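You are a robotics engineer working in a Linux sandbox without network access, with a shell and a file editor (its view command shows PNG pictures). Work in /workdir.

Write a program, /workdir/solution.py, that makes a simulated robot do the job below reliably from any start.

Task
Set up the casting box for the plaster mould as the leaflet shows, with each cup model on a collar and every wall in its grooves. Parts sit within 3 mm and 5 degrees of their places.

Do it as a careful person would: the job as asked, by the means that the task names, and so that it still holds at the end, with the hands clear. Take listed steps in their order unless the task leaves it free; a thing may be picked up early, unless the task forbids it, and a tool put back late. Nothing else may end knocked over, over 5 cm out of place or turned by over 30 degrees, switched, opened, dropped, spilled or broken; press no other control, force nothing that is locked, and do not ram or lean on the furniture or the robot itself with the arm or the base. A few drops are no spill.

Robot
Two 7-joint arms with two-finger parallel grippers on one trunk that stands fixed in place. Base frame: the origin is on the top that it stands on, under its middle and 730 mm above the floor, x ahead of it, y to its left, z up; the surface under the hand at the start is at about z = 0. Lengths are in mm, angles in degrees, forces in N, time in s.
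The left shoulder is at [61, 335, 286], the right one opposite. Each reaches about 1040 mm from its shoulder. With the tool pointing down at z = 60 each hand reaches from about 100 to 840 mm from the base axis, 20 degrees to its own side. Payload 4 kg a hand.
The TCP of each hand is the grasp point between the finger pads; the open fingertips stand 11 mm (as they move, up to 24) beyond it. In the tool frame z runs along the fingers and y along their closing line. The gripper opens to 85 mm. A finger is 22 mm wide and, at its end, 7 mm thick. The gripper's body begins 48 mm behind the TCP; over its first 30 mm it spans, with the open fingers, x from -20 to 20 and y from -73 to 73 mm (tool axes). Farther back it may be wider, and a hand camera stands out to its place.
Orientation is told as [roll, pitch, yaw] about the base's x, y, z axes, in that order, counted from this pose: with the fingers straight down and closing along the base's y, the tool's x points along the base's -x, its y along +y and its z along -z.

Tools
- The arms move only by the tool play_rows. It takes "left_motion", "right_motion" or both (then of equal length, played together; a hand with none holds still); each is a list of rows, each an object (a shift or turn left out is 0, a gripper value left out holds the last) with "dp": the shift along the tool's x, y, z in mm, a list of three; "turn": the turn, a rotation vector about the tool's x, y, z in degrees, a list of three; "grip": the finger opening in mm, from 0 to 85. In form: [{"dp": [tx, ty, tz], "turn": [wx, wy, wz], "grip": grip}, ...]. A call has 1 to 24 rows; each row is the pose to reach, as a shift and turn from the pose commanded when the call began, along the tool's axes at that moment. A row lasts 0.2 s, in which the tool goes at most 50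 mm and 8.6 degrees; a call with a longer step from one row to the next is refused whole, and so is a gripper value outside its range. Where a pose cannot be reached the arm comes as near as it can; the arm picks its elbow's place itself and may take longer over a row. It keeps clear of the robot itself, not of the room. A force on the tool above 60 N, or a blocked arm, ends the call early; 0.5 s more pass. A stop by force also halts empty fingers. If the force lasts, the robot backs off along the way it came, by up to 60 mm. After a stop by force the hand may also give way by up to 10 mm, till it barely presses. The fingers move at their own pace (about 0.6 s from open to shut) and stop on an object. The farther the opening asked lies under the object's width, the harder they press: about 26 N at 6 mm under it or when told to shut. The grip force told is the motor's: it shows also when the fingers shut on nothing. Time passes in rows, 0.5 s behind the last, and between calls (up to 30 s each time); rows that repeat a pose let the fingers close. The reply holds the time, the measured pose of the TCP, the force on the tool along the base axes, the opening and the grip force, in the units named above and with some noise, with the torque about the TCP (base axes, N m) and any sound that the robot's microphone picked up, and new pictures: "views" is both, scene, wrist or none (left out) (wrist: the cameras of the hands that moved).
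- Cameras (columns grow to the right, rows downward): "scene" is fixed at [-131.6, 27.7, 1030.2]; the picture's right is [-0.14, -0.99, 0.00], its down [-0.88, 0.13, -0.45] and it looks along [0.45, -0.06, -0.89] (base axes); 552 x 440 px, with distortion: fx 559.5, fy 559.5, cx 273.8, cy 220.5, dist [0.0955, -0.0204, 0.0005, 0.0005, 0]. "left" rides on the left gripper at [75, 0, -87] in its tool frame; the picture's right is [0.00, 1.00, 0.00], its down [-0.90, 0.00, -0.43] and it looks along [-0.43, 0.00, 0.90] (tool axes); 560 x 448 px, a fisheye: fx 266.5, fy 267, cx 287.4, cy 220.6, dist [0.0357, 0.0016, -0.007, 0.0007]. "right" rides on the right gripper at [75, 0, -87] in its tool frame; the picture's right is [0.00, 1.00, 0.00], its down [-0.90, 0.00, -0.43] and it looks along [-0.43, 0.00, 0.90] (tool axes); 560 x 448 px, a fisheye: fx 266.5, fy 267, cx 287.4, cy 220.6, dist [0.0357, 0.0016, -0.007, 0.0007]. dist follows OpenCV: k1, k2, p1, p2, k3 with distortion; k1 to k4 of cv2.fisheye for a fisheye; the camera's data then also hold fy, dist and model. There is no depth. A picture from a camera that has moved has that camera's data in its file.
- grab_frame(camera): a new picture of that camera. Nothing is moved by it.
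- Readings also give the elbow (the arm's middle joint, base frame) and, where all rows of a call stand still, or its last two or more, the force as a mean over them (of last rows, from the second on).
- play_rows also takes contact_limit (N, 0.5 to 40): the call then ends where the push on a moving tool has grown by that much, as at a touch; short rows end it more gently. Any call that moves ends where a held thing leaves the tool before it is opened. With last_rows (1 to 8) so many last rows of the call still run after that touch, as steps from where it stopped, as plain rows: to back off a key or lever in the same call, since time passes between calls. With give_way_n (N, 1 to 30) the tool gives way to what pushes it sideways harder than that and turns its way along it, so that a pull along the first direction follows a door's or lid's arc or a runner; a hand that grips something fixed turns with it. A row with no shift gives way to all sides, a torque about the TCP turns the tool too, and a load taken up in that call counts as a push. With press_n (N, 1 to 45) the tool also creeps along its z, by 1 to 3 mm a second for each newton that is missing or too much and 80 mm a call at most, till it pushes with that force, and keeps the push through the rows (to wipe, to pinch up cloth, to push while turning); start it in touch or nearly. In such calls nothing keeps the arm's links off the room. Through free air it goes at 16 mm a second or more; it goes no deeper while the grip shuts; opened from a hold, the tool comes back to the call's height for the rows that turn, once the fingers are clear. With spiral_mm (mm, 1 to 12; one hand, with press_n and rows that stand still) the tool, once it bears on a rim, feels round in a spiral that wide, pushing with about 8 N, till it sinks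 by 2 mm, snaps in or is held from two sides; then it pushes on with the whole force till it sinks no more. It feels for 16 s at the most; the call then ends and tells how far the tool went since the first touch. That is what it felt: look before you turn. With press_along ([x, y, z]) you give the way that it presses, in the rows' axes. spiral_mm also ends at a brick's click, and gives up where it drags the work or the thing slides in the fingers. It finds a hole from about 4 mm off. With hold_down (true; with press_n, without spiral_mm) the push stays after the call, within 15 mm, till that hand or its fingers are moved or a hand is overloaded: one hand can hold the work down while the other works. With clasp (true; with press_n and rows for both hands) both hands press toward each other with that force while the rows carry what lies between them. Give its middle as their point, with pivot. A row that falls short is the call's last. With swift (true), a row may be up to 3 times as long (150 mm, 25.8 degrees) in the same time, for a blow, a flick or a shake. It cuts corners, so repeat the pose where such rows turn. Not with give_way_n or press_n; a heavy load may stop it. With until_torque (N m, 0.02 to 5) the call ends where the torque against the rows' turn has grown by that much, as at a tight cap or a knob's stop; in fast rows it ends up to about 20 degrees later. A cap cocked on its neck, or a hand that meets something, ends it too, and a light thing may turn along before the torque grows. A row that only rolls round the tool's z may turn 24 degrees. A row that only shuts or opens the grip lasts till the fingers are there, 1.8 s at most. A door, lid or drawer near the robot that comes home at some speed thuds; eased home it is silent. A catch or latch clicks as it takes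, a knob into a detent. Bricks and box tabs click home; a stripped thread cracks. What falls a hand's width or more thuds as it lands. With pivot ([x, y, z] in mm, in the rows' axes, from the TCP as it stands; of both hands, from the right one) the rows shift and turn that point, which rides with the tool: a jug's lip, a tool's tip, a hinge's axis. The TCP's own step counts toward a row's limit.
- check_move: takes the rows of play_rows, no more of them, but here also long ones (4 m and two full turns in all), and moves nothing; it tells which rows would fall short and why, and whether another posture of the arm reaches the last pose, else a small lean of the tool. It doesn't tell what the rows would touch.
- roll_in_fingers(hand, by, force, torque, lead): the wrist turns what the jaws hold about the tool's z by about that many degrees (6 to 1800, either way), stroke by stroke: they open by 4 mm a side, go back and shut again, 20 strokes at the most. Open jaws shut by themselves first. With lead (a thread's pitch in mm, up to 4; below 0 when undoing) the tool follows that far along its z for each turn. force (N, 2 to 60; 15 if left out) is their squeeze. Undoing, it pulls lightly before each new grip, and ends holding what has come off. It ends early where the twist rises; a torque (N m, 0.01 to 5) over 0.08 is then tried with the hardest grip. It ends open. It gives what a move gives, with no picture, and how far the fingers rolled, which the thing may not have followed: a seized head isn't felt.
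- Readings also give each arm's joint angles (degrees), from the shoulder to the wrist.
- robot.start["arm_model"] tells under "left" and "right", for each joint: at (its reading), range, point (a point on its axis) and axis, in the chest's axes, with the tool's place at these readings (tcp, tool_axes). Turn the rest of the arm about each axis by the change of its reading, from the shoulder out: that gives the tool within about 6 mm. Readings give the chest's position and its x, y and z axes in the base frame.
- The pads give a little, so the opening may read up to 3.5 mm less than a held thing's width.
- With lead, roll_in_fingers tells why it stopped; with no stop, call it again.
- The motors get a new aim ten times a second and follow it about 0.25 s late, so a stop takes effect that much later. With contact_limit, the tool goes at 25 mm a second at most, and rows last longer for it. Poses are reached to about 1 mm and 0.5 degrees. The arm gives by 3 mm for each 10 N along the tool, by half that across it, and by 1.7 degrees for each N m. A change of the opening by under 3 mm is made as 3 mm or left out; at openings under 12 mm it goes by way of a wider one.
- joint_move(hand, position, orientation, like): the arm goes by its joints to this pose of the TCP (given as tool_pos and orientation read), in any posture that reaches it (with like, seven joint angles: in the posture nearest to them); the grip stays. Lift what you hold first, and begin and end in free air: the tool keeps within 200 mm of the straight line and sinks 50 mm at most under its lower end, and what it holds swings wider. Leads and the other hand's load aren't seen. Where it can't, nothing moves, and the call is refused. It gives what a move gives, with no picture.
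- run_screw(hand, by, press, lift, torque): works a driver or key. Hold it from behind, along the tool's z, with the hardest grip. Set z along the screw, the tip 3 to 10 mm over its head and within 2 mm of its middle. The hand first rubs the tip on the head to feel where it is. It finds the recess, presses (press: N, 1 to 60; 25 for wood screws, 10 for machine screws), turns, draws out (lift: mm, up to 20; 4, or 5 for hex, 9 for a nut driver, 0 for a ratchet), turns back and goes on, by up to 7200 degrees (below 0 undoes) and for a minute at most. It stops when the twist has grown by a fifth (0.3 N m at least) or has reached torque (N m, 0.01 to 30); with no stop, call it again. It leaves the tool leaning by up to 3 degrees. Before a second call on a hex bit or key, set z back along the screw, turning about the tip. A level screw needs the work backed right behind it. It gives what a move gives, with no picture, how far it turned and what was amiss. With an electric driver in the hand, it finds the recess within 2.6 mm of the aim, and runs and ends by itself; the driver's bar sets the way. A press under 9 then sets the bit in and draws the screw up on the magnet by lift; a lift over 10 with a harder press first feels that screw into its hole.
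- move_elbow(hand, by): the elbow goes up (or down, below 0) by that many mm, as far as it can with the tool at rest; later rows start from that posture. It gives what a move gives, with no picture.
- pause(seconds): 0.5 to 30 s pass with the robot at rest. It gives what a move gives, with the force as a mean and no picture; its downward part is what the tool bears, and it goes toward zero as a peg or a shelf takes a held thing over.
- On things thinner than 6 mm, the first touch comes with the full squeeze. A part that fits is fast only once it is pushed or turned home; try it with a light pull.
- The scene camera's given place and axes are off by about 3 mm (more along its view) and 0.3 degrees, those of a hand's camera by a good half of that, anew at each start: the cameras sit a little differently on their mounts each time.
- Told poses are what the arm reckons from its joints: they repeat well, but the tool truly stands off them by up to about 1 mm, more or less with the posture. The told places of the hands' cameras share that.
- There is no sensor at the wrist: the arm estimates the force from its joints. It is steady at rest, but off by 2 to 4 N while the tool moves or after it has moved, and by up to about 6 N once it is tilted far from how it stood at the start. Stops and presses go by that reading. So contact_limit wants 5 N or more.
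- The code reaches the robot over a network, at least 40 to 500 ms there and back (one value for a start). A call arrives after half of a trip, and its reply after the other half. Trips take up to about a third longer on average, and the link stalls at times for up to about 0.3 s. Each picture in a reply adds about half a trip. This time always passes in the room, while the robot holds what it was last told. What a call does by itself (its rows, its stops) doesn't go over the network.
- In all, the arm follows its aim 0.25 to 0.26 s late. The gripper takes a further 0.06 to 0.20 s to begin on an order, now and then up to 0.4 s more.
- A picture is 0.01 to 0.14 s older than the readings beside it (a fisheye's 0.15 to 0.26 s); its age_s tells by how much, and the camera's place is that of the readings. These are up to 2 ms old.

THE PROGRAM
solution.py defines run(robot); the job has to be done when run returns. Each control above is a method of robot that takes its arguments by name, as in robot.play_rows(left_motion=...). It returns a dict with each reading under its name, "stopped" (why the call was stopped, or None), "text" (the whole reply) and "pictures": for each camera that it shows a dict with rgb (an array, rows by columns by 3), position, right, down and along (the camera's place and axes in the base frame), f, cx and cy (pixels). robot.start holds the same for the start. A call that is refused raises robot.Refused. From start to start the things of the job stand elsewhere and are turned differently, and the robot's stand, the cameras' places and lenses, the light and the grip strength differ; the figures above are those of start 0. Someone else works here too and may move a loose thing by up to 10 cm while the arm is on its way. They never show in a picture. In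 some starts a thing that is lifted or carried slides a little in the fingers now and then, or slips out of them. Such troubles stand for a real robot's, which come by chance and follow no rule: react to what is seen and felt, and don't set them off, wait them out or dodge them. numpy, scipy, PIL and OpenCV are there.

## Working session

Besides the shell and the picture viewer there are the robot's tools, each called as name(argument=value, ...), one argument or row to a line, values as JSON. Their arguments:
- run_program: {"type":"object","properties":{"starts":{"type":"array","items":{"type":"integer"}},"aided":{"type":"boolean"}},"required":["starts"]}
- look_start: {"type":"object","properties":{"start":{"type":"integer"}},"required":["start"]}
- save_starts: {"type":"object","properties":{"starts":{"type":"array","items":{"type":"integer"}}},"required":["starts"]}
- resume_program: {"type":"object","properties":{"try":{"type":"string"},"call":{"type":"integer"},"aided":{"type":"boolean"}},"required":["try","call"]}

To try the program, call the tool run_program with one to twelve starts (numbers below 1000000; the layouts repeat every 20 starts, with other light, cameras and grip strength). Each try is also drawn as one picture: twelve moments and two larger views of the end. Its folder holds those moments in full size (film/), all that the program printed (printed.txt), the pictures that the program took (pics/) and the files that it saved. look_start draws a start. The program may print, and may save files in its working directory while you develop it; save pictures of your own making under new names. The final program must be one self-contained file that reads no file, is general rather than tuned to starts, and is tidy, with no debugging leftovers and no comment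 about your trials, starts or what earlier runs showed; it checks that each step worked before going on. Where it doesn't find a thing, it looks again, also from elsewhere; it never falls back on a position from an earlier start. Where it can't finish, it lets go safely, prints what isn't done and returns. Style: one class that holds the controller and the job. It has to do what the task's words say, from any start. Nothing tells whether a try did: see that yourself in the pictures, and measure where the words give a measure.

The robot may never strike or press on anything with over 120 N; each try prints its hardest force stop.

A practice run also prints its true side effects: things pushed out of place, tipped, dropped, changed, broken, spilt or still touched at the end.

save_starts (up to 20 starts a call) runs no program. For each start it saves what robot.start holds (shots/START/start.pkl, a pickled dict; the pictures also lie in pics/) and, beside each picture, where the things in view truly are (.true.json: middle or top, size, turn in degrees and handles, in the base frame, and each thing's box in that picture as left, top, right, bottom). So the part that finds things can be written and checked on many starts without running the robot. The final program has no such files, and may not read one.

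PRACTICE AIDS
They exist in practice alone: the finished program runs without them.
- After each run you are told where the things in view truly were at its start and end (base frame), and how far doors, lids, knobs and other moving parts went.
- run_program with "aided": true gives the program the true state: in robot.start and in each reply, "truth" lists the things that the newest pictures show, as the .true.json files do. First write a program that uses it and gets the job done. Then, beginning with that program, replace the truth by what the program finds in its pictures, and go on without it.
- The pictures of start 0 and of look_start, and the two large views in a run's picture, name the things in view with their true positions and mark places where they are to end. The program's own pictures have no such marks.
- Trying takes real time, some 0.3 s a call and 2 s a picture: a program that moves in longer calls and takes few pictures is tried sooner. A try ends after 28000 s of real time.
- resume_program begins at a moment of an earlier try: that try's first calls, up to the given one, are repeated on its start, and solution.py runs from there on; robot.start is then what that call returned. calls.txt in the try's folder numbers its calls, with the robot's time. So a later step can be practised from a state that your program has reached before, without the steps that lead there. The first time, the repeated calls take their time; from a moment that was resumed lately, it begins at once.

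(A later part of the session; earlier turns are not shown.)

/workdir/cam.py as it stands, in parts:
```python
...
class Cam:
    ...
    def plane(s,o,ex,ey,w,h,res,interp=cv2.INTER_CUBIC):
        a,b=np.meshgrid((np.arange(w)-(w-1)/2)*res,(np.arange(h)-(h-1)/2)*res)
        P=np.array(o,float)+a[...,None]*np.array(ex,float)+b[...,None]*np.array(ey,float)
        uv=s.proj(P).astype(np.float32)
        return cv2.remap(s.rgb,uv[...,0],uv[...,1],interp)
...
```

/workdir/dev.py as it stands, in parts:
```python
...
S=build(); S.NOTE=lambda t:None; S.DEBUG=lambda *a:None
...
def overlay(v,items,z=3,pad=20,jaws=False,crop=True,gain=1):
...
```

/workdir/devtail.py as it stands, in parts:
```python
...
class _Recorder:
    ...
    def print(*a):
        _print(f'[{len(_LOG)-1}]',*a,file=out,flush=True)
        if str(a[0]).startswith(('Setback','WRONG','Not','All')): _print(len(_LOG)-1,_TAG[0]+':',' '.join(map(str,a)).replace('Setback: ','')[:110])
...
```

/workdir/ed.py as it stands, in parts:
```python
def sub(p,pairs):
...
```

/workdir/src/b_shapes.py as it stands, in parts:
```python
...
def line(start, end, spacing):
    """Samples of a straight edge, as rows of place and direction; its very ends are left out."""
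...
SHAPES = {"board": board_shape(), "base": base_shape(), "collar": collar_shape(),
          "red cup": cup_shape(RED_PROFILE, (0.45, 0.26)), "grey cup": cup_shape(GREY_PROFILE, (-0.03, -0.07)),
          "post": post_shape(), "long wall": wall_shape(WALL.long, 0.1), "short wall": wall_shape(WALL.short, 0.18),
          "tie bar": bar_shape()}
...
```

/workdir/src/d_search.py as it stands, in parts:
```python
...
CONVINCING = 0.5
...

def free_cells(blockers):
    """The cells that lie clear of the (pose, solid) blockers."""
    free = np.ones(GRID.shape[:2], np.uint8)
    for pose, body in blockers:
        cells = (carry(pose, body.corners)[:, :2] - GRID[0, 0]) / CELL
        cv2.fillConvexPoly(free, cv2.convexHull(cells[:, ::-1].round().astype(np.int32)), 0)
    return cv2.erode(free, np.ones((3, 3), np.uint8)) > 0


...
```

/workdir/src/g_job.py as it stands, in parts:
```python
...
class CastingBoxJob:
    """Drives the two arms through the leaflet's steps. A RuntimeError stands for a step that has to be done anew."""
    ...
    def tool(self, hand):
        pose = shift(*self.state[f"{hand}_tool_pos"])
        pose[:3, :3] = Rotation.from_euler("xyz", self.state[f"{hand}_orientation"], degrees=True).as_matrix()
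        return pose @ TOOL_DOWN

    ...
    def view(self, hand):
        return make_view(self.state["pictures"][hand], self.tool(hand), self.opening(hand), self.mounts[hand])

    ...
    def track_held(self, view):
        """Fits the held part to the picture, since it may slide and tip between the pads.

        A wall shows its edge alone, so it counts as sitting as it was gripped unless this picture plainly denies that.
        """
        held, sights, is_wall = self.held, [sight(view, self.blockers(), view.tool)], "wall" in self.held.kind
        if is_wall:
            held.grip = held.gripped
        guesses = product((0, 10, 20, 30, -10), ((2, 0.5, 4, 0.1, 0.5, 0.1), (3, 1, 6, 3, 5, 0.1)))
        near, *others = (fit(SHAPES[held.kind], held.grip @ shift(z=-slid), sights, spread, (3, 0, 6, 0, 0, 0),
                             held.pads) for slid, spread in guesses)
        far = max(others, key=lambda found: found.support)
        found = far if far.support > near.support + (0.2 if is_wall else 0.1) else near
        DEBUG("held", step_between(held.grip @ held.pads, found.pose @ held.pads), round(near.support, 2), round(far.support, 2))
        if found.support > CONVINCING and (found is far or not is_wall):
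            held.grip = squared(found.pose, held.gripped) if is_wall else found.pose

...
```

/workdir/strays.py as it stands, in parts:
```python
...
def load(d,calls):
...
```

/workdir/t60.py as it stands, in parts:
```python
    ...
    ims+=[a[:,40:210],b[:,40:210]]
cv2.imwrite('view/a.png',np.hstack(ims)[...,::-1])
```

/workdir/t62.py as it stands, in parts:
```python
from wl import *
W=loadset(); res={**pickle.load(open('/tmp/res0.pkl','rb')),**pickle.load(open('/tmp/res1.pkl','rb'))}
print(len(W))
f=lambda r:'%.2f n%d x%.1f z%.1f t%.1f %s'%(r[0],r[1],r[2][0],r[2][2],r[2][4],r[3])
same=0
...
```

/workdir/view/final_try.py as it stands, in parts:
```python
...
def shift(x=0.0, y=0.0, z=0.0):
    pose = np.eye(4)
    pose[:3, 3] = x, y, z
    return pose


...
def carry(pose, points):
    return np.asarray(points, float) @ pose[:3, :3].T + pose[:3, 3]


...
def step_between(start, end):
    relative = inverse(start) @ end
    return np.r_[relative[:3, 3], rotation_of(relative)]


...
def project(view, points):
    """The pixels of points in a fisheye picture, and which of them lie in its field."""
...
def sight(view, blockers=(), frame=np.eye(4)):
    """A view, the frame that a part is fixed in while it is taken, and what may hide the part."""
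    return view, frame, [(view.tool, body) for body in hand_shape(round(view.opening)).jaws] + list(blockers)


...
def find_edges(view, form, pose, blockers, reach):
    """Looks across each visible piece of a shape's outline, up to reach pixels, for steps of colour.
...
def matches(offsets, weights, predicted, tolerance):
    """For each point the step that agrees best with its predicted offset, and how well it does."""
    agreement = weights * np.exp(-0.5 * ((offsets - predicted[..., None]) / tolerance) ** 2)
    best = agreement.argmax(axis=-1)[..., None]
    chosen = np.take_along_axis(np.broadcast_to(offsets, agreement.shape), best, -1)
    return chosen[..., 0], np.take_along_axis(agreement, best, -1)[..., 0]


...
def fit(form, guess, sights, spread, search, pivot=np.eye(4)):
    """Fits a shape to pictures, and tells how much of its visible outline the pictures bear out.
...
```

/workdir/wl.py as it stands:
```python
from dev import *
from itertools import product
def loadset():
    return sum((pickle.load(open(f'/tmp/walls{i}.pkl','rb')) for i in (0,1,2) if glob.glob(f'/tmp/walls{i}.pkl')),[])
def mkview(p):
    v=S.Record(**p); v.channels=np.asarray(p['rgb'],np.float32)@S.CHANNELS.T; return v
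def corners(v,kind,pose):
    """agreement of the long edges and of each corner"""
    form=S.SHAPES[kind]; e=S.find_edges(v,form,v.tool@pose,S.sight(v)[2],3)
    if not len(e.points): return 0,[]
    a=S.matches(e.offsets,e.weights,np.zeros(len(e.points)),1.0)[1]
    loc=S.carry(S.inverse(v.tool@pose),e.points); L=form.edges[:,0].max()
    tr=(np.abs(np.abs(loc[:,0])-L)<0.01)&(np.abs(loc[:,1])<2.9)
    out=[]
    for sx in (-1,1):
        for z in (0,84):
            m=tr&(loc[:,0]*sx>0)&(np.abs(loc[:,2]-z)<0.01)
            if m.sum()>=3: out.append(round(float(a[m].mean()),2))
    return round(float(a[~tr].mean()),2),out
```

```bash
cd /workdir && cat > t63.py <<'E'
from wl import *
from collections import Counter
W=loadset(); res={**pickle.load(open('/tmp/res0.pkl','rb')),**pickle.load(open('/tmp/res1.pkl','rb'))}
f=lambda r:'%.2f n%d x%.1f z%.1f t%.1f %s'%(r[0],r[1],r[2][0],r[2][2],r[2][4],r[3])
print(sorted(Counter((w['kind'][0],w['style'][:2],len(res[i][0][3][1])) for i,w in enumerate(W) if w['n']==w['first']).items()))
for i,w in enumerate(W):
    tight,near,fits=res[i]; b=fits[0]
    if min(tight[3][1],default=0)<0.6 and b[0]<tight[0]+0.08 or (i>511):
        print(i,w['d'],w['n'],w['tag'][:7],w['style'][:2],'| T',f(tight),'| B',f(b))
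def crops(ids,name):
    ims=[]
    for i in ids:
        w=W[i]; v=mkview(w['pic'])
        for pose in (res[i][0][4],res[i][2][0][4]):
            c=int(S.project(v,S.carry(v.tool,np.array([0,0,0.])))[0][0]*3)
            a=overlay(v,[(w['kind'],v.tool@pose,[])],z=3,crop=False)[:1100,c-60:c+60].copy()
            cv2.putText(a,str(i),(2,1090),0,1,(255,255,0),2); ims.append(a)
    cv2.imwrite(name,np.hstack(ims)[...,::-1])
crops([4,5,298,380,381,395,397,171,174],'view/a.png')
E
python t63.py
```

```text
[(('l', (0, -30), 2), 1), (('l', (0, 0), 1), 80), (('s', (-35, -15), 3), 1), (('s', (-35, 0), 3), 3), (('s', (-35, 15), 3), 2), (('s', (-25, -15), 3), 2), (('s', (-25, 0), 3), 19), (('s', (-15, 0), 2), 2), (('s', (-15, 0), 3), 13), (('s', (0, 0), 2), 36), (('s', (15, 0), 1), 3)]
43 023_start48 263 hover s (0, 0) | T 0.73 n80 x-0.0 z0.2 t0.2 (0.93, [0.54, 0.97]) | B 0.74 n83 x-0.6 z-1.7 t2.0 (0.9, [0.93, 0.98])
56 024_start35 294 carry s (-35, 0) | T 0.64 n84 x0.3 z-0.1 t-0.1 (0.89, [0.99, 0.27, 0.96]) | B 0.72 n82 x0.5 z0.5 t0.6 (0.87, [0.99, 0.9, 0.96])
91 026_start53 264 hover s (0, 0) | T 0.68 n80 x0.0 z0.3 t-0.0 (0.88, [0.51, 0.96]) | B 0.71 n82 x-1.0 z0.2 t1.6 (0.87, [0.98, 0.96])
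93 026_start53 285 carry s (-25, 0) | T 0.69 n82 x0.7 z-0.2 t0.1 (0.92, [0.89, 0.55, 0.98]) | B 0.76 n80 x1.1 z0.3 t0.9 (0.92, [0.91, 0.98, 0.98])
94 026_start53 286 hover s (-25, 0) | T 0.68 n82 x0.8 z-0.2 t0.1 (0.92, [0.89, 0.47, 0.98]) | B 0.74 n80 x1.2 z0.3 t0.9 (0.9, [0.93, 0.98, 0.99])
102 026_start62 266 carry s (0, 0) | T 0.66 n83 x-0.1 z0.2 t0.2 (0.9, [0.99, 0.43]) | B 0.71 n82 x0.2 z1.7 t0.8 (0.88, [0.99, 0.92])
118 026_start64 296 hover s (-25, 0) | T 0.65 n82 x1.0 z-0.2 t-0.3 (0.9, [0.81, 0.74, 0.59]) | B 0.69 n80 x1.6 z0.2 t0.4 (0.91, [0.97, 0.91, 0.61])
119 026_start64 300 lower s (-25, 0) | T 0.64 n80 x0.2 z1.0 t0.2 (0.91, [0.7, 0.95, 0.39]) | B 0.65 n80 x0.1 z1.2 t0.1 (0.91, [0.7, 0.95, 0.4])
120 026_start64 302 hover s (-25, 0) | T 0.67 n80 x1.3 z0.5 t0.0 (0.9, [0.92, 0.94, 0.52]) | B 0.68 n80 x1.5 z0.4 t0.0 (0.9, [0.97, 0.94, 0.53])
129 026_start70 266 hover s (0, 0) | T 0.68 n81 x-0.2 z0.0 t-0.1 (0.88, [0.46, 0.97]) | B 0.72 n82 x-1.0 z-0.4 t1.4 (0.88, [0.99, 0.97])
142 028_start10 459 hover s (0, 0) | T 0.68 n81 x0.1 z0.1 t-0.0 (0.86, [0.56, 0.97]) | B 0.71 n82 x-0.9 z-1.1 t1.9 (0.87, [0.99, 0.97])
143 028_start10 475 carry s (-25, 0) | T 0.60 n82 x0.7 z-0.2 t-0.2 (0.81, [0.96, 0.4, 0.97]) | B 0.64 n80 x1.1 z0.4 t0.7 (0.82, [0.99, 0.63, 0.97])
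154 029_start10 484 hover s (0, 0) | T 0.67 n81 x0.0 z0.1 t-0.1 (0.87, [0.51, 0.96]) | B 0.71 n82 x-0.8 z-1.1 t1.7 (0.87, [0.99, 0.96])
167 030_start80 270 hover s (0, 0) | T 0.67 n81 x-0.1 z0.2 t-0.1 (0.86, [0.52, 0.95]) | B 0.69 n83 x-0.9 z-0.6 t1.5 (0.85, [0.98, 0.95])
179 031_start126 280 carry s (15, 0) | T 0.54 n54 x-0.2 z0.0 t-0.0 (0.8, [0.44]) | B 0.62 n85 x-3.6 z-1.3 t5.3 (0.87, [0.48, 0.47])
181 031_start126 300 carry s (-35, 15) | T 0.67 n82 x0.8 z-0.2 t-0.2 (0.9, [0.94, 0.47, 0.98]) | B 0.71 n80 x1.1 z0.2 t0.5 (0.85, [0.97, 0.93, 0.98])
193 031_start131 284 carry s (-25, 0) | T 0.63 n80 x0.3 z-0.1 t-0.1 (0.83, [0.99, 0.48, 0.98]) | B 0.61 n82 x0.7 z0.5 t0.7 (0.8, [0.99, 0.48, 0.98])
214 031_start215 272 carry s (-25, 0) | T 0.66 n83 x0.3 z0.1 t-0.3 (0.91, [0.97, 0.35, 0.99]) | B 0.74 n83 x0.7 z0.7 t0.5 (0.9, [0.98, 0.9, 0.99])
255 033_start268 284 hover s (-25, 0) | T 0.64 n82 x0.3 z-0.3 t-0.3 (0.84, [0.88, 0.57, 0.98]) | B 0.68 n80 x0.6 z0.2 t0.4 (0.81, [0.9, 0.97, 0.98])
264 047_start337 277 carry s (0, 0) | T 0.64 n78 x0.2 z0.0 t0.0 (0.9, [0.89, 0.4]) | B 0.64 n78 x0.1 z0.7 t-0.0 (0.9, [0.89, 0.4])
265 047_start337 278 hover s (0, 0) | T 0.62 n78 x0.2 z-0.0 t0.0 (0.87, [0.79, 0.44]) | B 0.62 n79 x0.0 z-1.0 t2.6 (0.86, [0.96, 0.41])
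280 023_start41 312 carry s (15, 0) | T 0.49 n50 x-0.0 z0.2 t0.0 (0.71, [0.54]) | B 0.56 n52 x-2.2 z2.7 t-0.8 (0.74, [0.73])
304 023_start49 286 carry s (-25, 0) | T 0.68 n82 x0.6 z-0.1 t-0.3 (0.91, [0.9, 0.48, 0.98]) | B 0.68 n81 x1.1 z0.5 t0.6 (0.92, [0.95, 0.44, 0.99])
305 023_start49 287 hover s (-25, 0) | T 0.68 n82 x0.6 z-0.2 t-0.3 (0.92, [0.89, 0.49, 0.99]) | B 0.69 n82 x0.8 z-0.3 t-0.3 (0.92, [0.93, 0.49, 0.99])
347 026_start63 250 carry l (0, 0) | T 0.61 n76 x0.2 z0.2 t0.1 (0.74, [0.57]) | B 0.63 n76 x0.7 z2.3 t-1.8 (0.75, [0.57])
348 026_start63 251 hover l (0, 0) | T 0.60 n76 x0.1 z0.3 t0.1 (0.78, [0.28]) | B 0.62 n75 x0.8 z3.7 t-2.5 (0.8, [0.28])
351 026_start63 275 hover s (0, 0) | T 0.64 n80 x-0.1 z0.1 t0.1 (0.86, [0.84, 0.56]) | B 0.67 n80 x0.2 z1.8 t0.8 (0.85, [0.84, 0.89])
376 026_start78 298 carry s (-25, 0) | T 0.60 n82 x0.4 z-0.1 t-0.4 (0.8, [0.97, 0.38, 0.97]) | B 0.60 n80 x0.8 z0.4 t0.4 (0.76, [0.99, 0.58, 0.97])
396 029_start14 274 lower l (0, 0) | T 0.62 n77 x0.1 z0.1 t0.1 (0.75, [0.56]) | B 0.67 n98 x-1.3 z-10.0 t-4.4 (0.79, [0.63])
416 031_start125 292 hover s (0, 0) | T 0.64 n82 x0.1 z0.1 t-0.0 (0.88, [0.68, 0.53]) | B 0.64 n84 x-0.7 z-1.8 t2.0 (0.86, [0.98, 0.52])
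417 031_start125 308 carry s (-25, 0) | T 0.62 n82 x0.3 z-0.2 t-0.1 (0.85, [0.99, 0.34, 0.98]) | B 0.64 n81 x0.7 z0.4 t0.8 (0.83, [1.0, 0.57, 0.98])
429 031_start128 279 carry s (-25, 0) | T 0.63 n82 x0.6 z-0.0 t-0.1 (0.81, [0.97, 0.57, 0.97]) | B 0.67 n81 x1.0 z0.5 t0.7 (0.8, [0.99, 0.86, 0.97])
431 031_start128 283 hover s (-25, 0) | T 0.69 n82 x0.7 z-0.0 t-0.1 (0.94, [0.88, 0.48, 0.98]) | B 0.75 n81 x1.1 z0.5 t0.7 (0.91, [0.92, 0.97, 0.98])
441 031_start132 281 carry s (-25, 0) | T 0.61 n82 x0.5 z-0.1 t-0.3 (0.79, [0.96, 0.51, 0.97]) | B 0.63 n80 x0.9 z0.5 t0.5 (0.79, [0.99, 0.65, 0.97])
451 031_start209 266 carry s (0, 0) | T 0.66 n80 x0.1 z-0.1 t-0.0 (0.91, [0.91, 0.46]) | B 0.69 n80 x0.6 z1.2 t0.6 (0.91, [0.91, 0.62])
454 031_start209 287 carry s (-25, 0) | T 0.65 n84 x0.7 z-0.1 t-0.3 (0.9, [0.92, 0.32, 0.99]) | B 0.68 n84 x1.2 z0.4 t0.5 (0.88, [0.97, 0.6, 0.99])
455 031_start209 288 hover s (-25, 0) | T 0.64 n84 x0.7 z-0.1 t-0.3 (0.87, [0.93, 0.4, 0.99]) | B 0.68 n84 x1.2 z0.4 t0.5 (0.9, [0.97, 0.55, 0.99])
502 047_start333 271 hover s (0, 0) | T 0.68 n83 x-0.1 z0.3 t-0.1 (0.89, [0.48, 0.93]) | B 0.73 n82 x-1.0 z0.2 t1.4 (0.9, [0.99, 0.94])
512 045_start333 293 x long  (0, 0) | T 0.72 n75 x0.2 z-0.1 t-0.0 (0.8, [0.92]) | B 0.72 n70 x1.0 z5.5 t-6.7 (0.8, [0.92])
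513 045_start333 294 x long  (0, 0) | T 0.72 n75 x0.2 z-0.1 t-0.0 (0.8, [0.92]) | B 0.73 n75 x0.3 z0.3 t-0.9 (0.81, [0.92])
514 045_start333 304 x long  (0, 0) | T 0.72 n77 x-1.1 z0.2 t-0.0 (0.8, [0.96]) | B 0.73 n76 x-1.1 z0.6 t-1.5 (0.81, [0.96])
515 045_start333 306 x long  (0, 0) | T 0.75 n75 x0.1 z-0.1 t-0.0 (0.83, [0.94]) | B 0.76 n73 x0.5 z1.7 t-2.7 (0.83, [0.94])
516 045_start333 315 x long  (0, 0) | T 0.75 n75 x0.1 z-0.1 t-0.0 (0.84, [0.92]) | B 0.76 n74 x0.3 z0.6 t-0.8 (0.84, [0.92])
517 045_start333 317 x long  (0, 0) | T 0.76 n75 x0.1 z-0.2 t-0.1 (0.85, [0.93]) | B 0.77 n75 x0.0 z-0.6 t-1.2 (0.86, [0.93])
518 045_start333 327 x long  (0, 0) | T 0.69 n75 x0.0 z-0.1 t-0.0 (0.86, [0.42]) | B 0.76 n77 x-1.4 z0.2 t-0.9 (0.85, [0.96])
519 045_start333 329 x long  (0, 0) | T 0.74 n75 x0.1 z-0.2 t-0.1 (0.82, [0.94]) | B 0.76 n75 x0.0 z-0.6 t-1.1 (0.82, [0.94])
```

View /workdir/view/a.png

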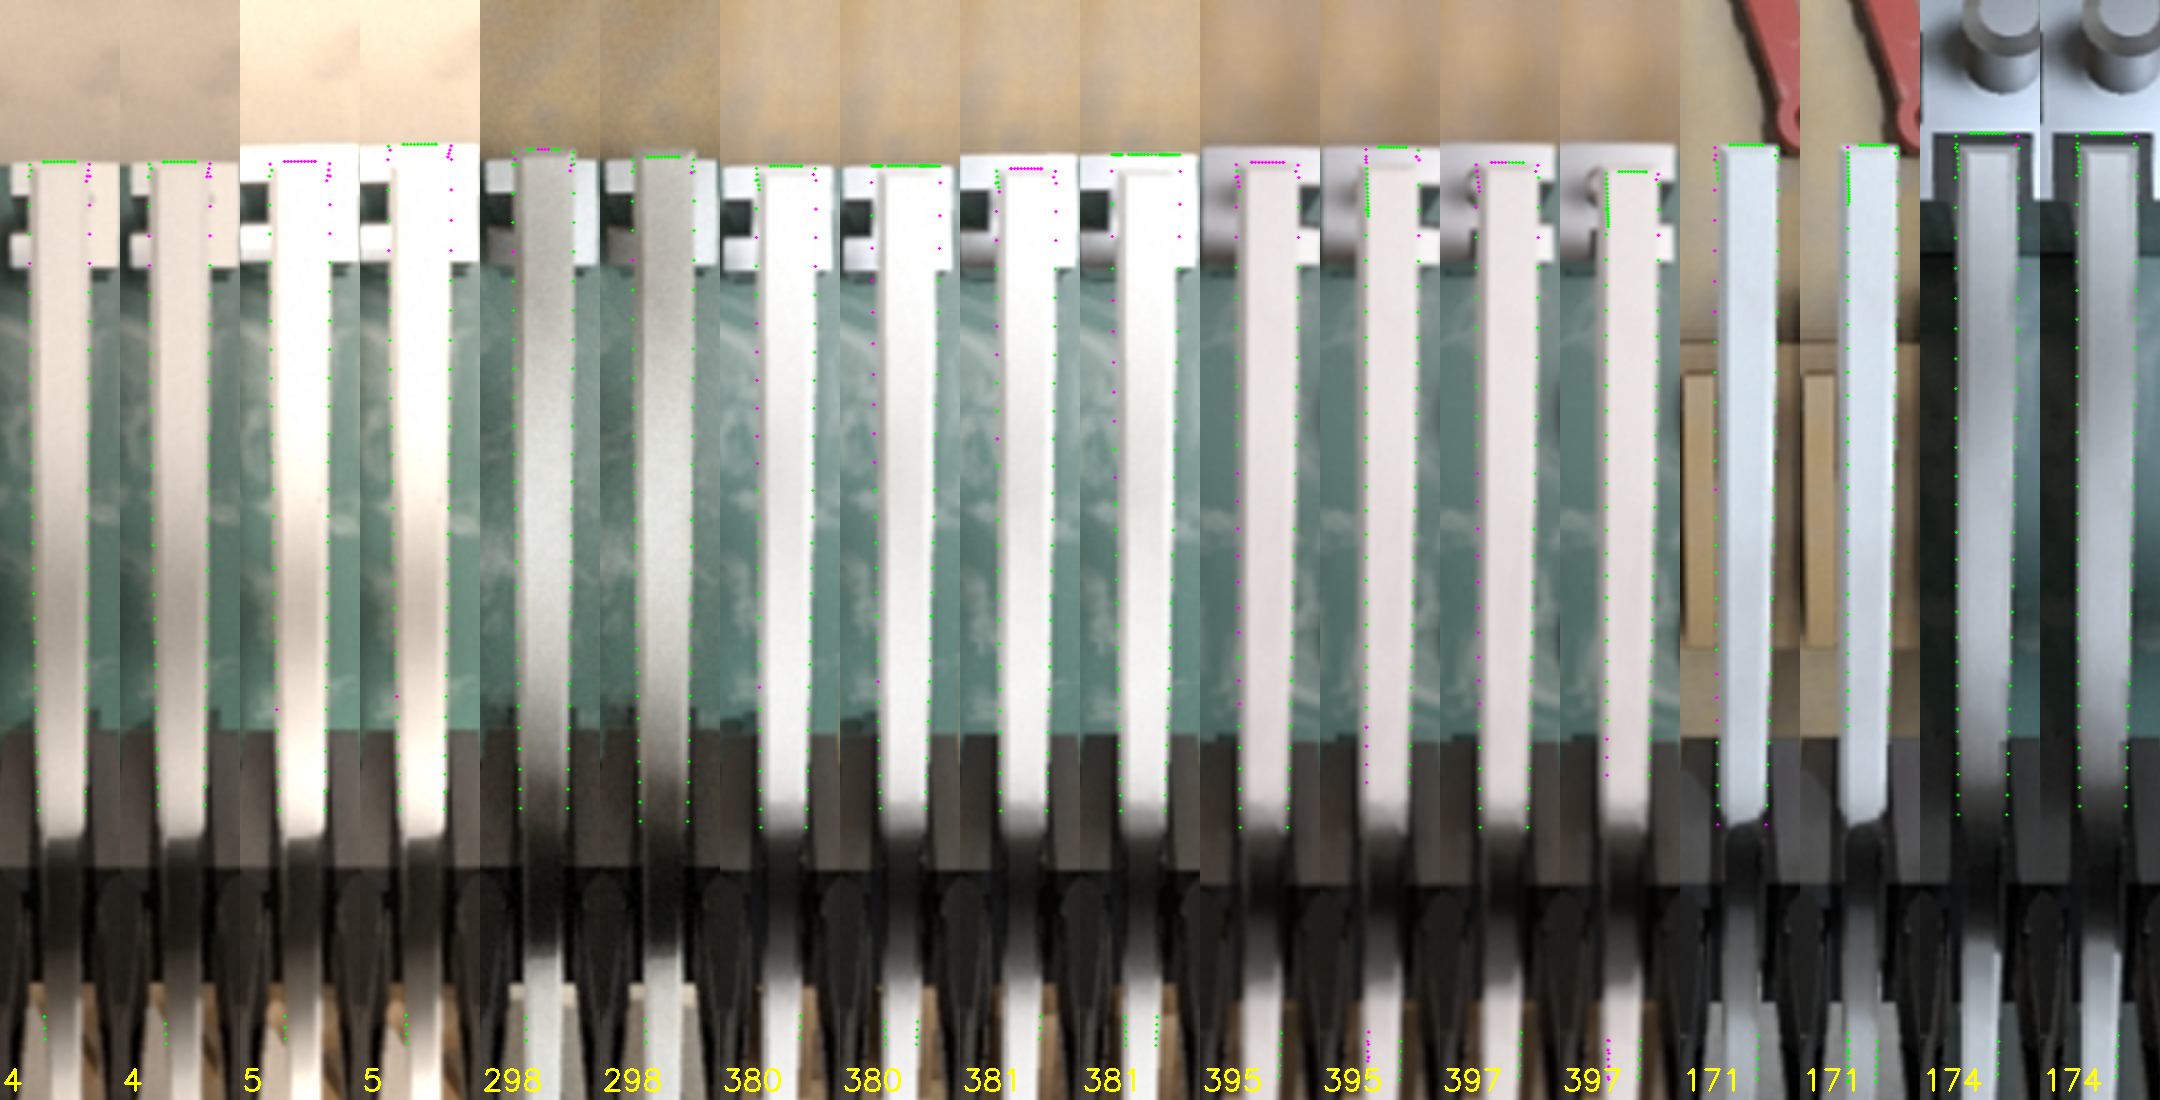

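```bash
cd /workdir && cat ed.py mk.sh mkr337.py final.py; sed -n 1,60p src/a_geometry.py
```

```text
def sub(p,pairs):
    p='/workdir/src/'+p; s=open(p).read()
    for a,b in pairs:
        if isinstance(a,tuple):
            i=s.index(a[0]); j=s.index(a[1],i) if a[1] else len(s); s=s[:i]+b+s[j:]
        else:
            assert a in s,a
            s=s.replace(a,b)
    open(p,'w').write(s)
#!/bin/bash
cd /workdir; cat src/*.py devtail.py > solution.py; python -c "import ast;ast.parse(open('solution.py').read())" && wc -l solution.py
from off import *
import base64,zlib
J,V=load('045_start337',337)
for p in [p for p in J.parts if p.kind=='red cup']: J.forget(p)
seat_all(J,1)
place=J.steps[1][1]; part=J.loose([place])[0]; part.seat=place.seat; part.pose=J.base@place.seat; place.part=part
J.tried=[('right',S.tool_pose(200,-374,30))]; J.parked={'left'}; J.active='right'
d={k:v for k,v in J.__dict__.items() if k in ('arms','mounts','steps','places','board','base','held','parts','bays','tried','snags','parked','active')}
blob=base64.b64encode(zlib.compress(pickle.dumps(d))).decode()
tail=f'''
_BLOB="{blob}"
def _init(self,robot):
    import base64,zlib
    self.__dict__.update(_pickle.loads(zlib.decompress(base64.b64decode(_BLOB))))
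    self.robot=robot; self.state=robot.start; self.detours=cycle((-45,45,0))
    self.aims={{hand:self.tool(hand) for hand in HANDS}}
    self.attempt(self.recover)
CastingBoxJob.__init__=_init
'''
src=''.join(open(f).read() for f in sorted(glob.glob('src/*.py')))+open('devtail.py').read()+tail
open('solution.py','w').write(src); print(len(blob))
"""Builds the final solution.py from src/*.py, without the development lines, and checks it."""
import ast, glob, re, sys, tokenize, io, collections
text = "".join(open(p).read() for p in sorted(glob.glob('/workdir/src/*.py')))
lines = [l for l in text.split("\n") if not re.match(r"\s*(NOTE|DEBUG)\(", l)]
text = "\n".join(lines)
text = re.sub(r"\n+(# -{20,} [^\n]*\n)", lambda m: "\n\n\n" + m.group(1), text)
tree = ast.parse(text)
assert "DEBUG" not in text and "NOTE" not in text
for i, l in enumerate(text.split("\n"), 1):
    if len(l) > 120 or l != l.rstrip(): print("long/trailing", i, len(l))
names = collections.Counter(t.string for t in tokenize.generate_tokens(io.StringIO(text).readline) if t.type == tokenize.NAME)
print("used once:", [n for n, c in names.items() if c == 1 and (re.search(rf"^(def |class )?{n}\b", text, re.M) or f"def {n}(" in text)])
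for f in ast.walk(tree):
    if isinstance(f, ast.FunctionDef):
        stored = {n.id for n in ast.walk(f) if isinstance(n, ast.Name) and isinstance(n.ctx, ast.Store)} | {a.arg for a in f.args.args}
        loaded = {n.id for n in ast.walk(f) if isinstance(n, ast.Name) and isinstance(n.ctx, ast.Load)}
        if stored - loaded - {"_", "self"}: print("unused in", f.name, stored - loaded - {"_", "self"})
open(sys.argv[1] if len(sys.argv) > 1 else '/workdir/solution.py', 'w').write(text)
print(len(text.split("\n")), "lines")
"""Sets up the casting box: collars, cup models, corner posts, walls and tie bars, in the leaflet's order.

Every part is found by fitting a model of its edges to the pictures of the hand cameras: before it is gripped, while
it is held, and once it is seated. The box is looked over after each step. The controller and the job are the class
CastingBoxJob; the functions above it only calculate.

Poses are 4 x 4 matrices; lengths are in mm and angles in degrees. A part's frame lies in the middle of its underside.
"""
from collections import Counter
from functools import lru_cache
from itertools import cycle, product
from types import SimpleNamespace as Record

import cv2
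import numpy as np
from scipy.ndimage import gaussian_filter1d
from scipy.spatial import ConvexHull
from scipy.spatial.transform import Rotation

HANDS = ("left", "right")
SIDES = {"left": 1, "right": -1}
TOOL_DOWN = np.diag([-1.0, 1.0, -1.0, 1.0])


# ---------------------------------------------------------------- poses and convex solids

def shift(x=0.0, y=0.0, z=0.0):
    pose = np.eye(4)
    pose[:3, 3] = x, y, z
    return pose


def turn(x=0.0, y=0.0, z=0.0):
    """The pose of a rotation vector."""
    pose = np.eye(4)
    pose[:3, :3] = cv2.Rodrigues(np.radians([x, y, z]))[0]
    return pose


def inverse(pose):
    result = np.eye(4)
    result[:3, :3] = pose[:3, :3].T
    result[:3, 3] = -pose[:3, :3].T @ pose[:3, 3]
    return result


def carry(pose, points):
    return np.asarray(points, float) @ pose[:3, :3].T + pose[:3, 3]


def rotation_of(pose):
    return Rotation.from_matrix(pose[:3, :3]).as_rotvec(degrees=True)


def nudged(pose, step):
    """The pose after a shift and a turn along its own axes."""
    return pose @ shift(*step[:3]) @ turn(*step[3:])


def step_between(start, end):
```

```bash
cd /workdir && python - <<'E'
from ed import sub
sub('d_search.py',[('''def free_cells(blockers):''','''def is_pinned(kind, pose, view):
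    """Whether a picture bears out three corners of a wall. Fewer leave it free to slide and tip in its own plane."""
    solids, shown = SHAPES[kind].solids, 0
    for x, y, z in solids[0].corners[solids[0].corners[:, 1] > 0]:
        corner = Record(solids=solids, edges=line((x, -y, z), (x, y, z), 0.6), flanks=np.zeros((0, 6)))
        edges = find_edges(view, corner, pose, sight(view)[2], 3)
        shown += len(edges.points) and matches(edges.offsets, edges.weights, np.zeros(1), 1.0)[1].mean() > CONVINCING
    return shown > 2


def free_cells(blockers):''')])
sub('g_job.py',[('''        near, *others = (fit(SHAPES[held.kind], held.grip @ shift(z=-slid), sights, spread, (3, 0, 6, 0, 0, 0),
                             held.pads) for slid, spread in guesses)
''','''        near, *others = (fit(SHAPES[held.kind], held.grip @ shift(z=-slid), sights, spread, (3, 0, 6, 0, 0, 0),
                             held.pads) for slid, spread in guesses)
        for found in (near, *others) * is_wall:
            found.support += 0.2 * is_pinned(held.kind, view.tool @ found.pose, view)
''')])
E
cat > t64.py <<'E'
from wl import *
W=loadset()
J=S.CastingBoxJob.__new__(S.CastingBoxJob); J.blockers=lambda:[]
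f=lambda s:'x%.1f z%.1f t%.1f'%(s[0],s[2],s[4])
pin=S.is_pinned
for i,w in enumerate(W):
    if i%2!=int(sys.argv[1]): continue
    v=mkview(w['pic']); g,pads=w['g'],w['pads']; r=[]
    for p in (lambda *a:False,pin):
        S.is_pinned=p
        J.held=S.Record(kind=w['kind'],grip=g,gripped=g,pads=pads); J.track_held(v); r.append(S.step_between(g@pads,J.held.grip@pads))
    if np.abs(r).max()>0.01: print(i,w['d'],w['n'],w['tag'][:7],w['style'][:2],'old',f(r[0]),'new',f(r[1]),flush=True)
E
time (OMP_NUM_THREADS=1 python t64.py 0 >o1.txt & OMP_NUM_THREADS=1 python t64.py 1 > o2.txt; wait); cat o1.txt o2.txt | sort -n
```

```text
10 023_start35 295 carry s (-35, -15) old x2.8 z-18.4 t0.6 new x2.8 z-18.4 t0.6
11 023_start35 300 carry s (-35, -15) old x3.0 z-18.6 t0.5 new x3.0 z-18.6 t0.5
12 023_start35 301 hover s (-35, -15) old x3.3 z-18.8 t0.4 new x3.3 z-18.8 t0.4
14 023_start35 307 hover s (-35, -15) old x0.0 z0.0 t0.0 new x-0.1 z-31.4 t-0.2
16 023_start35 313 hover s (-35, -15) old x0.0 z0.0 t0.0 new x1.8 z-35.9 t0.5
18 023_start35 319 hover s (-35, -15) old x0.0 z0.0 t0.0 new x-1.6 z-31.8 t-0.7
20 023_start35 325 hover s (-35, -15) old x0.0 z0.0 t0.0 new x0.5 z-35.9 t1.2
21 023_start35 329 lower s (-35, -15) old x0.0 z0.0 t0.0 new x-1.1 z-34.4 t0.5
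143 028_start10 475 carry s (-25, 0) old x0.0 z0.0 t0.0 new x1.1 z0.4 t0.6
267 047_start337 301 carry s (-15, 0) old x0.0 z0.0 t0.0 new x0.4 z-4.0 t-0.6
279 023_start41 308 carry s (15, 0) old x0.0 z0.0 t0.0 new x-3.7 z-28.7 t4.4
334 026_start61 241 carry l (0, 0) old x-2.7 z-13.6 t-1.8 new x-2.7 z-13.6 t-1.8
376 026_start78 298 carry s (-25, 0) old x0.0 z0.0 t0.0 new x0.8 z0.4 t0.4
441 031_start132 281 carry s (-25, 0) old x0.0 z0.0 t0.0 new x0.9 z0.5 t0.5
454 031_start209 287 carry s (-25, 0) old x0.0 z0.0 t0.0 new x1.1 z0.4 t0.5
455 031_start209 288 hover s (-25, 0) old x0.0 z0.0 t0.0 new x1.1 z0.4 t0.5
511 045_start333 289 x long  (0, 0) old x-2.7 z-12.8 t-0.8 new x-2.7 z-12.8 t-0.8
real	2m52.595s
user	5m25.866s
sys	0m1.677s
```

```bash
cd /workdir && cat > t65.py <<'E'
from wl import *
W=loadset()
for i in (506,507,508,268,479,480,475,279):
    w=W[i]; v=mkview(w['pic']); g,pads=w['g'],w['pads']; sights=[S.sight(v,[],v.tool)]
    print(i,w['style'])
    for slid,spread in product((0, 10, 20, 30, -10), ((2, 0.5, 4, 0.1, 0.5, 0.1), (3, 1, 6, 3, 5, 0.1))):
        f=S.fit(S.SHAPES[w['kind']],g@S.shift(z=-slid),sights,spread,(3,0,6,0,0,0),pads)
        print('  ',slid,round(f.support,2),S.step_between(g@pads,f.pose@pads),corners(v,w['kind'],f.pose),S.is_pinned(w['kind'],v.tool@f.pose,v))
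E
python t65.py
```

```text
506 (-35, 15, 180)
   0 0.65 [ 0.68 -0.11 -1.27  0.05 -1.68 -0.08] (0.82, [0.92, 0.93, 0.82]) True
   0 0.66 [ 0.69 -0.09 -1.2   0.14 -1.75 -0.06] (0.82, [0.96, 0.93, 0.82]) True
   10 0.49 [ 0.98 -0.08 -0.68  0.02 -0.76 -0.06] (0.73, [0.95, 0.93, 0.08]) False
   10 0.61 [ 0.32 -0.06 -1.58  0.06 -2.57 -0.05] (0.87, [0.96, 0.93, 0.2]) False
   20 0.37 [  0.36  -0.18 -20.12  -0.01   0.3   -0.11] (0.65, [0.49, 0.25, 0.09]) False
   20 0.37 [  0.19  -0.22 -20.11  -0.13   0.44  -0.12] (0.65, [0.49, 0.29, 0.1]) False
   30 0.31 [  0.64  -0.2  -30.95  -0.02   0.23  -0.13] (0.6, [0.13, 0.17, 0.06]) False
   30 0.31 [ -0.84  -0.38 -30.04  -0.64   1.68  -0.05] (0.6, [0.15, 0.28, 0.07]) False
   -10 0.5 [ 1.35 -0.03  0.39  0.01  0.78 -0.04] (0.74, [0.94, 0.93, 0.14]) False
   -10 0.51 [ 1.68 -0.04  0.76  0.05  1.68 -0.04] (0.71, [0.96, 0.93, 0.3]) False
507 (-35, 15, 180)
   0 0.51 [ 2.57  0.01 -0.29  0.01  0.68 -0.02] (0.61, [0.96, 0.96, 0.74]) True
   0 0.5 [ 2.61  0.   -0.33  0.04  0.71 -0.02] (0.62, [0.97, 0.96, 0.74]) True
   10 0.39 [  0.12  -0.03 -10.2   -0.06  -0.16  -0.03] (0.65, [0.1, 0.08, 0.65]) False
   10 0.64 [ 0.53 -0.02 -3.4   0.04 -5.08 -0.02] (0.82, [0.97, 0.96, 0.65]) True
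   20 0.28 [  1.5   -0.02 -14.46  -0.05   0.13  -0.04] (0.58, [0.14, 0.06, 0.11]) False
   20 0.35 [ 0.17 -0.04 -7.39 -0.15  0.83 -0.03] (0.69, [0.01, 0.06, 0.09]) False
   30 0.22 [ -1.11  -0.02 -31.85  -0.03   0.58   0.01] (0.45, [0.01, 0.93, 0.12]) False
   30 0.26 [  0.8   -0.04 -33.72  -0.26   2.72   0.01] (0.49, [0.02, 0.95, 0.14]) False
   -10 0.42 [ 0.74  0.14 10.8  -0.09 -0.57  0.02] (0.7, [0.79, 0.07, 0.28]) False
   -10 0.42 [ 0.72  0.17 10.76 -0.31 -0.7   0.01] (0.71, [0.79, 0.09, 0.28]) False
508 (-35, 15, 180)
   0 0.49 [ 2.64  0.01 -0.16  0.01  0.73 -0.01] (0.6, [0.96, 0.96, 0.73]) True
   0 0.5 [ 2.67  0.02 -0.21  0.04  0.76 -0.01] (0.59, [0.97, 0.96, 0.74]) True
   10 0.42 [ 0.41 -0.01 -8.41 -0.04 -0.36 -0.  ] (0.73, [0.01, 0.08, 0.55]) False
   10 0.62 [ 0.58 -0.03 -3.31  0.02 -5.1  -0.03] (0.82, [0.97, 0.96, 0.54]) True
   20 0.27 [  0.83  -0.01 -20.15  -0.05  -0.07  -0.01] (0.53, [0.01, 0.71, 0.11]) False
   20 0.29 [  0.88  -0.04 -20.17  -0.32  -0.11  -0.  ] (0.55, [0.01, 0.77, 0.12]) False
   30 0.28 [  2.3    0.   -24.81  -0.06  -0.31  -0.01] (0.54, [0.08, 0.74, 0.09]) False
   30 0.31 [  1.79  -0.03 -24.98  -0.31  -1.36  -0.01] (0.58, [0.08, 0.84, 0.06]) False
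   -10 0.42 [ 0.89  0.15  8.8  -0.11  0.43  0.03] (0.7, [0.79, 0.05, 0.33]) False
   -10 0.43 [ 0.92  0.16  8.84 -0.37  0.75  0.01] (0.72, [0.8, 0.04, 0.3]) False
268 (-15, 0, 0)
   0 0.69 [ 1.03 -0.15 -3.64  0.02  0.24 -0.01] (0.88, [0.98, 0.66, 0.99]) True
   0 0.69 [ 1.03 -0.14 -3.65  0.08  0.26 -0.01] (0.88, [0.98, 0.65, 0.99]) True
   10 0.69 [ 1.07 -0.14 -3.69  0.02  0.24 -0.  ] (0.87, [0.98, 0.66, 0.99]) True
   10 0.69 [ 1.05 -0.14 -3.68  0.08  0.25 -0.01] (0.88, [0.98, 0.65, 0.99]) True
   20 0.4 [ -1.21  -0.19 -13.36   0.01   0.35  -0.01] (0.75, [0.98, 0.02, 0.03]) False
   20 0.55 [ 0.12 -0.13 -8.02 -0.02  4.03  0.01] (0.87, [0.99, 0.66, 0.02]) False
   30 0.29 [  1.3   -0.09 -24.43  -0.01  -0.1    0.01] (0.61, [0.99, 0.01, 0.03]) False
   30 0.37 [  1.45   0.21 -20.21  -0.87   1.43   0.04] (0.69, [0.99, 0.01, 0.05]) False
   -10 0.55 [ 0.07 -0.19 -1.61  0.03 -0.2  -0.03] (0.84, [0.98, 0.65, 0.06]) False
   -10 0.66 [ 0.4  -0.15 -4.06  0.07 -0.69 -0.01] (0.9, [0.98, 0.43, 0.99]) False
479 (-15, 0, 0)
   0 0.72 [ 1.22  0.12 -3.9  -0.01  0.35  0.  ] (0.88, [0.9, 0.9, 0.99]) True
   0 0.72 [ 1.22  0.12 -3.91 -0.06  0.36  0.  ] (0.88, [0.9, 0.91, 0.99]) True
   10 0.72 [ 1.27  0.12 -3.95 -0.01  0.34  0.  ] (0.88, [0.9, 0.91, 0.99]) True
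   10 0.72 [ 1.24  0.12 -3.94 -0.06  0.35  0.  ] (0.88, [0.9, 0.91, 0.99]) True
   20 0.42 [ -1.69   0.1  -10.85  -0.02   0.38  -0.  ] (0.84, [0.59, 0.05, 0.0]) False
   20 0.57 [-0.11  0.11 -8.99 -0.08  3.36 -0.  ] (0.9, [0.62, 0.85, 0.0]) False
   30 0.31 [ -0.03   0.05 -33.29  -0.     0.43  -0.01] (0.5, [0.9, 0.07, 0.74]) False
   30 0.33 [  0.12   0.05 -33.52  -0.07   0.68  -0.01] (0.5, [0.91, 0.08, 0.79]) False
   -10 0.56 [ 0.92  0.11 -3.31 -0.01  0.21 -0.01] (0.86, [0.9, 0.9, 0.67]) True
   -10 0.58 [ 2.01  0.12 -3.19 -0.05  1.71  0.  ] (0.83, [0.9, 0.12, 0.99]) False
480 (-15, 0, 0)
   0 0.63 [ 1.07  0.12 -3.64 -0.03  0.28 -0.  ] (0.85, [0.89, 0.82, 0.6]) True
   0 0.63 [ 1.07  0.11 -3.66 -0.1   0.3  -0.01] (0.86, [0.89, 0.83, 0.59]) True
   10 0.63 [ 1.11  0.12 -3.69 -0.03  0.28 -0.  ] (0.85, [0.89, 0.82, 0.59]) True
   10 0.63 [ 1.1   0.11 -3.69 -0.11  0.3  -0.  ] (0.86, [0.89, 0.83, 0.59]) True
   20 0.39 [ -1.3    0.06 -11.81  -0.02   0.39  -0.01] (0.78, [0.84, 0.04, 0.0]) False
   20 0.57 [-0.13  0.09 -8.7  -0.13  3.21 -0.  ] (0.88, [0.85, 0.88, 0.01]) False
   30 0.31 [  1.78   0.04 -34.78  -0.     0.07  -0.  ] (0.52, [0.63, 0.05, 0.75]) False
   30 0.31 [  1.88   0.03 -34.86  -0.05   0.12  -0.  ] (0.51, [0.64, 0.05, 0.76]) False
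   -10 0.54 [ 0.14  0.11 -1.76 -0.03 -0.15 -0.02] (0.74, [0.89, 0.83, 0.38]) False
   -10 0.51 [ 1.82  0.13 -2.94 -0.11  1.61  0.01] (0.8, [0.89, 0.09, 0.57]) False
475 (0, 0, 0)
   0 0.7 [ 3.7   0.11 -2.01 -0.06 -0.03  0.03] (0.86, [0.93, 0.96]) False
   0 0.7 [ 2.66  0.08 -5.49 -0.12  3.01 -0.01] (0.85, [0.99, 0.96]) False
   10 0.71 [ 4.    0.12 -3.45 -0.06  0.1   0.03] (0.88, [0.93, 0.96]) False
   10 0.7 [ 2.84  0.08 -6.41 -0.13  3.1  -0.01] (0.86, [0.99, 0.96]) False
   20 0.35 [  0.76   0.38 -15.18  -0.06  -0.03  -0.03] (0.66, [0.99, 0.06, 0.03]) False
   20 0.7 [ 3.04  0.07 -7.45 -0.15  3.22 -0.01] (0.86, [0.99, 0.96]) False
   30 0.35 [ -2.78  -0.32 -36.54  -0.01  -0.26   0.02] (0.39, [0.4, 0.93, 0.95]) False
   30 0.39 [ -1.57   0.46 -38.8   -2.35  -2.13   0.  ] (0.42, [0.87, 0.77, 0.95]) True
   -10 0.67 [ 3.33  0.1  -0.25 -0.05 -0.18  0.03] (0.82, [0.93, 0.96]) False
   -10 0.69 [ 2.48  0.09 -4.58 -0.1   2.91 -0.01] (0.84, [0.99, 0.96]) False
279 (15, 0, 0)
   0 0.65 [-0.64 -0.24 -9.53  0.   -0.1  -0.02] (0.8, [0.94]) False
   0 0.71 [ 0.72  0.27 -9.43  1.39 -5.14 -0.04] (0.87, [0.94]) False
   10 0.69 [ -0.91  -0.24 -13.08  -0.    -0.07  -0.02] (0.84, [0.94]) False
   10 0.74 [ -0.7   -0.64 -14.2   -1.18  -1.12  -0.01] (0.9, [0.95]) False
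   20 0.7 [ -1.22  -0.23 -16.94  -0.01  -0.03  -0.01] (0.87, [0.94]) False
   20 0.76 [ -1.66  -0.67 -17.49  -1.2    1.16  -0.02] (0.93, [0.94]) False
   30 0.48 [ -2.44  -0.54 -32.71   0.    -0.01   0.02] (0.55, [0.94, 0.64]) False
   30 0.67 [ -3.69  -0.05 -28.7    0.34   4.42  -0.08] (0.88, [0.94, 0.95, 0.65]) True
   -10 0.59 [ 0.43  0.13  4.53 -0.01 -0.09 -0.01] (0.71, [0.94]) False
   -10 0.7 [ 1.49  0.19 -5.69  1.12 -7.44  0.01] (0.85, [0.94]) False
```

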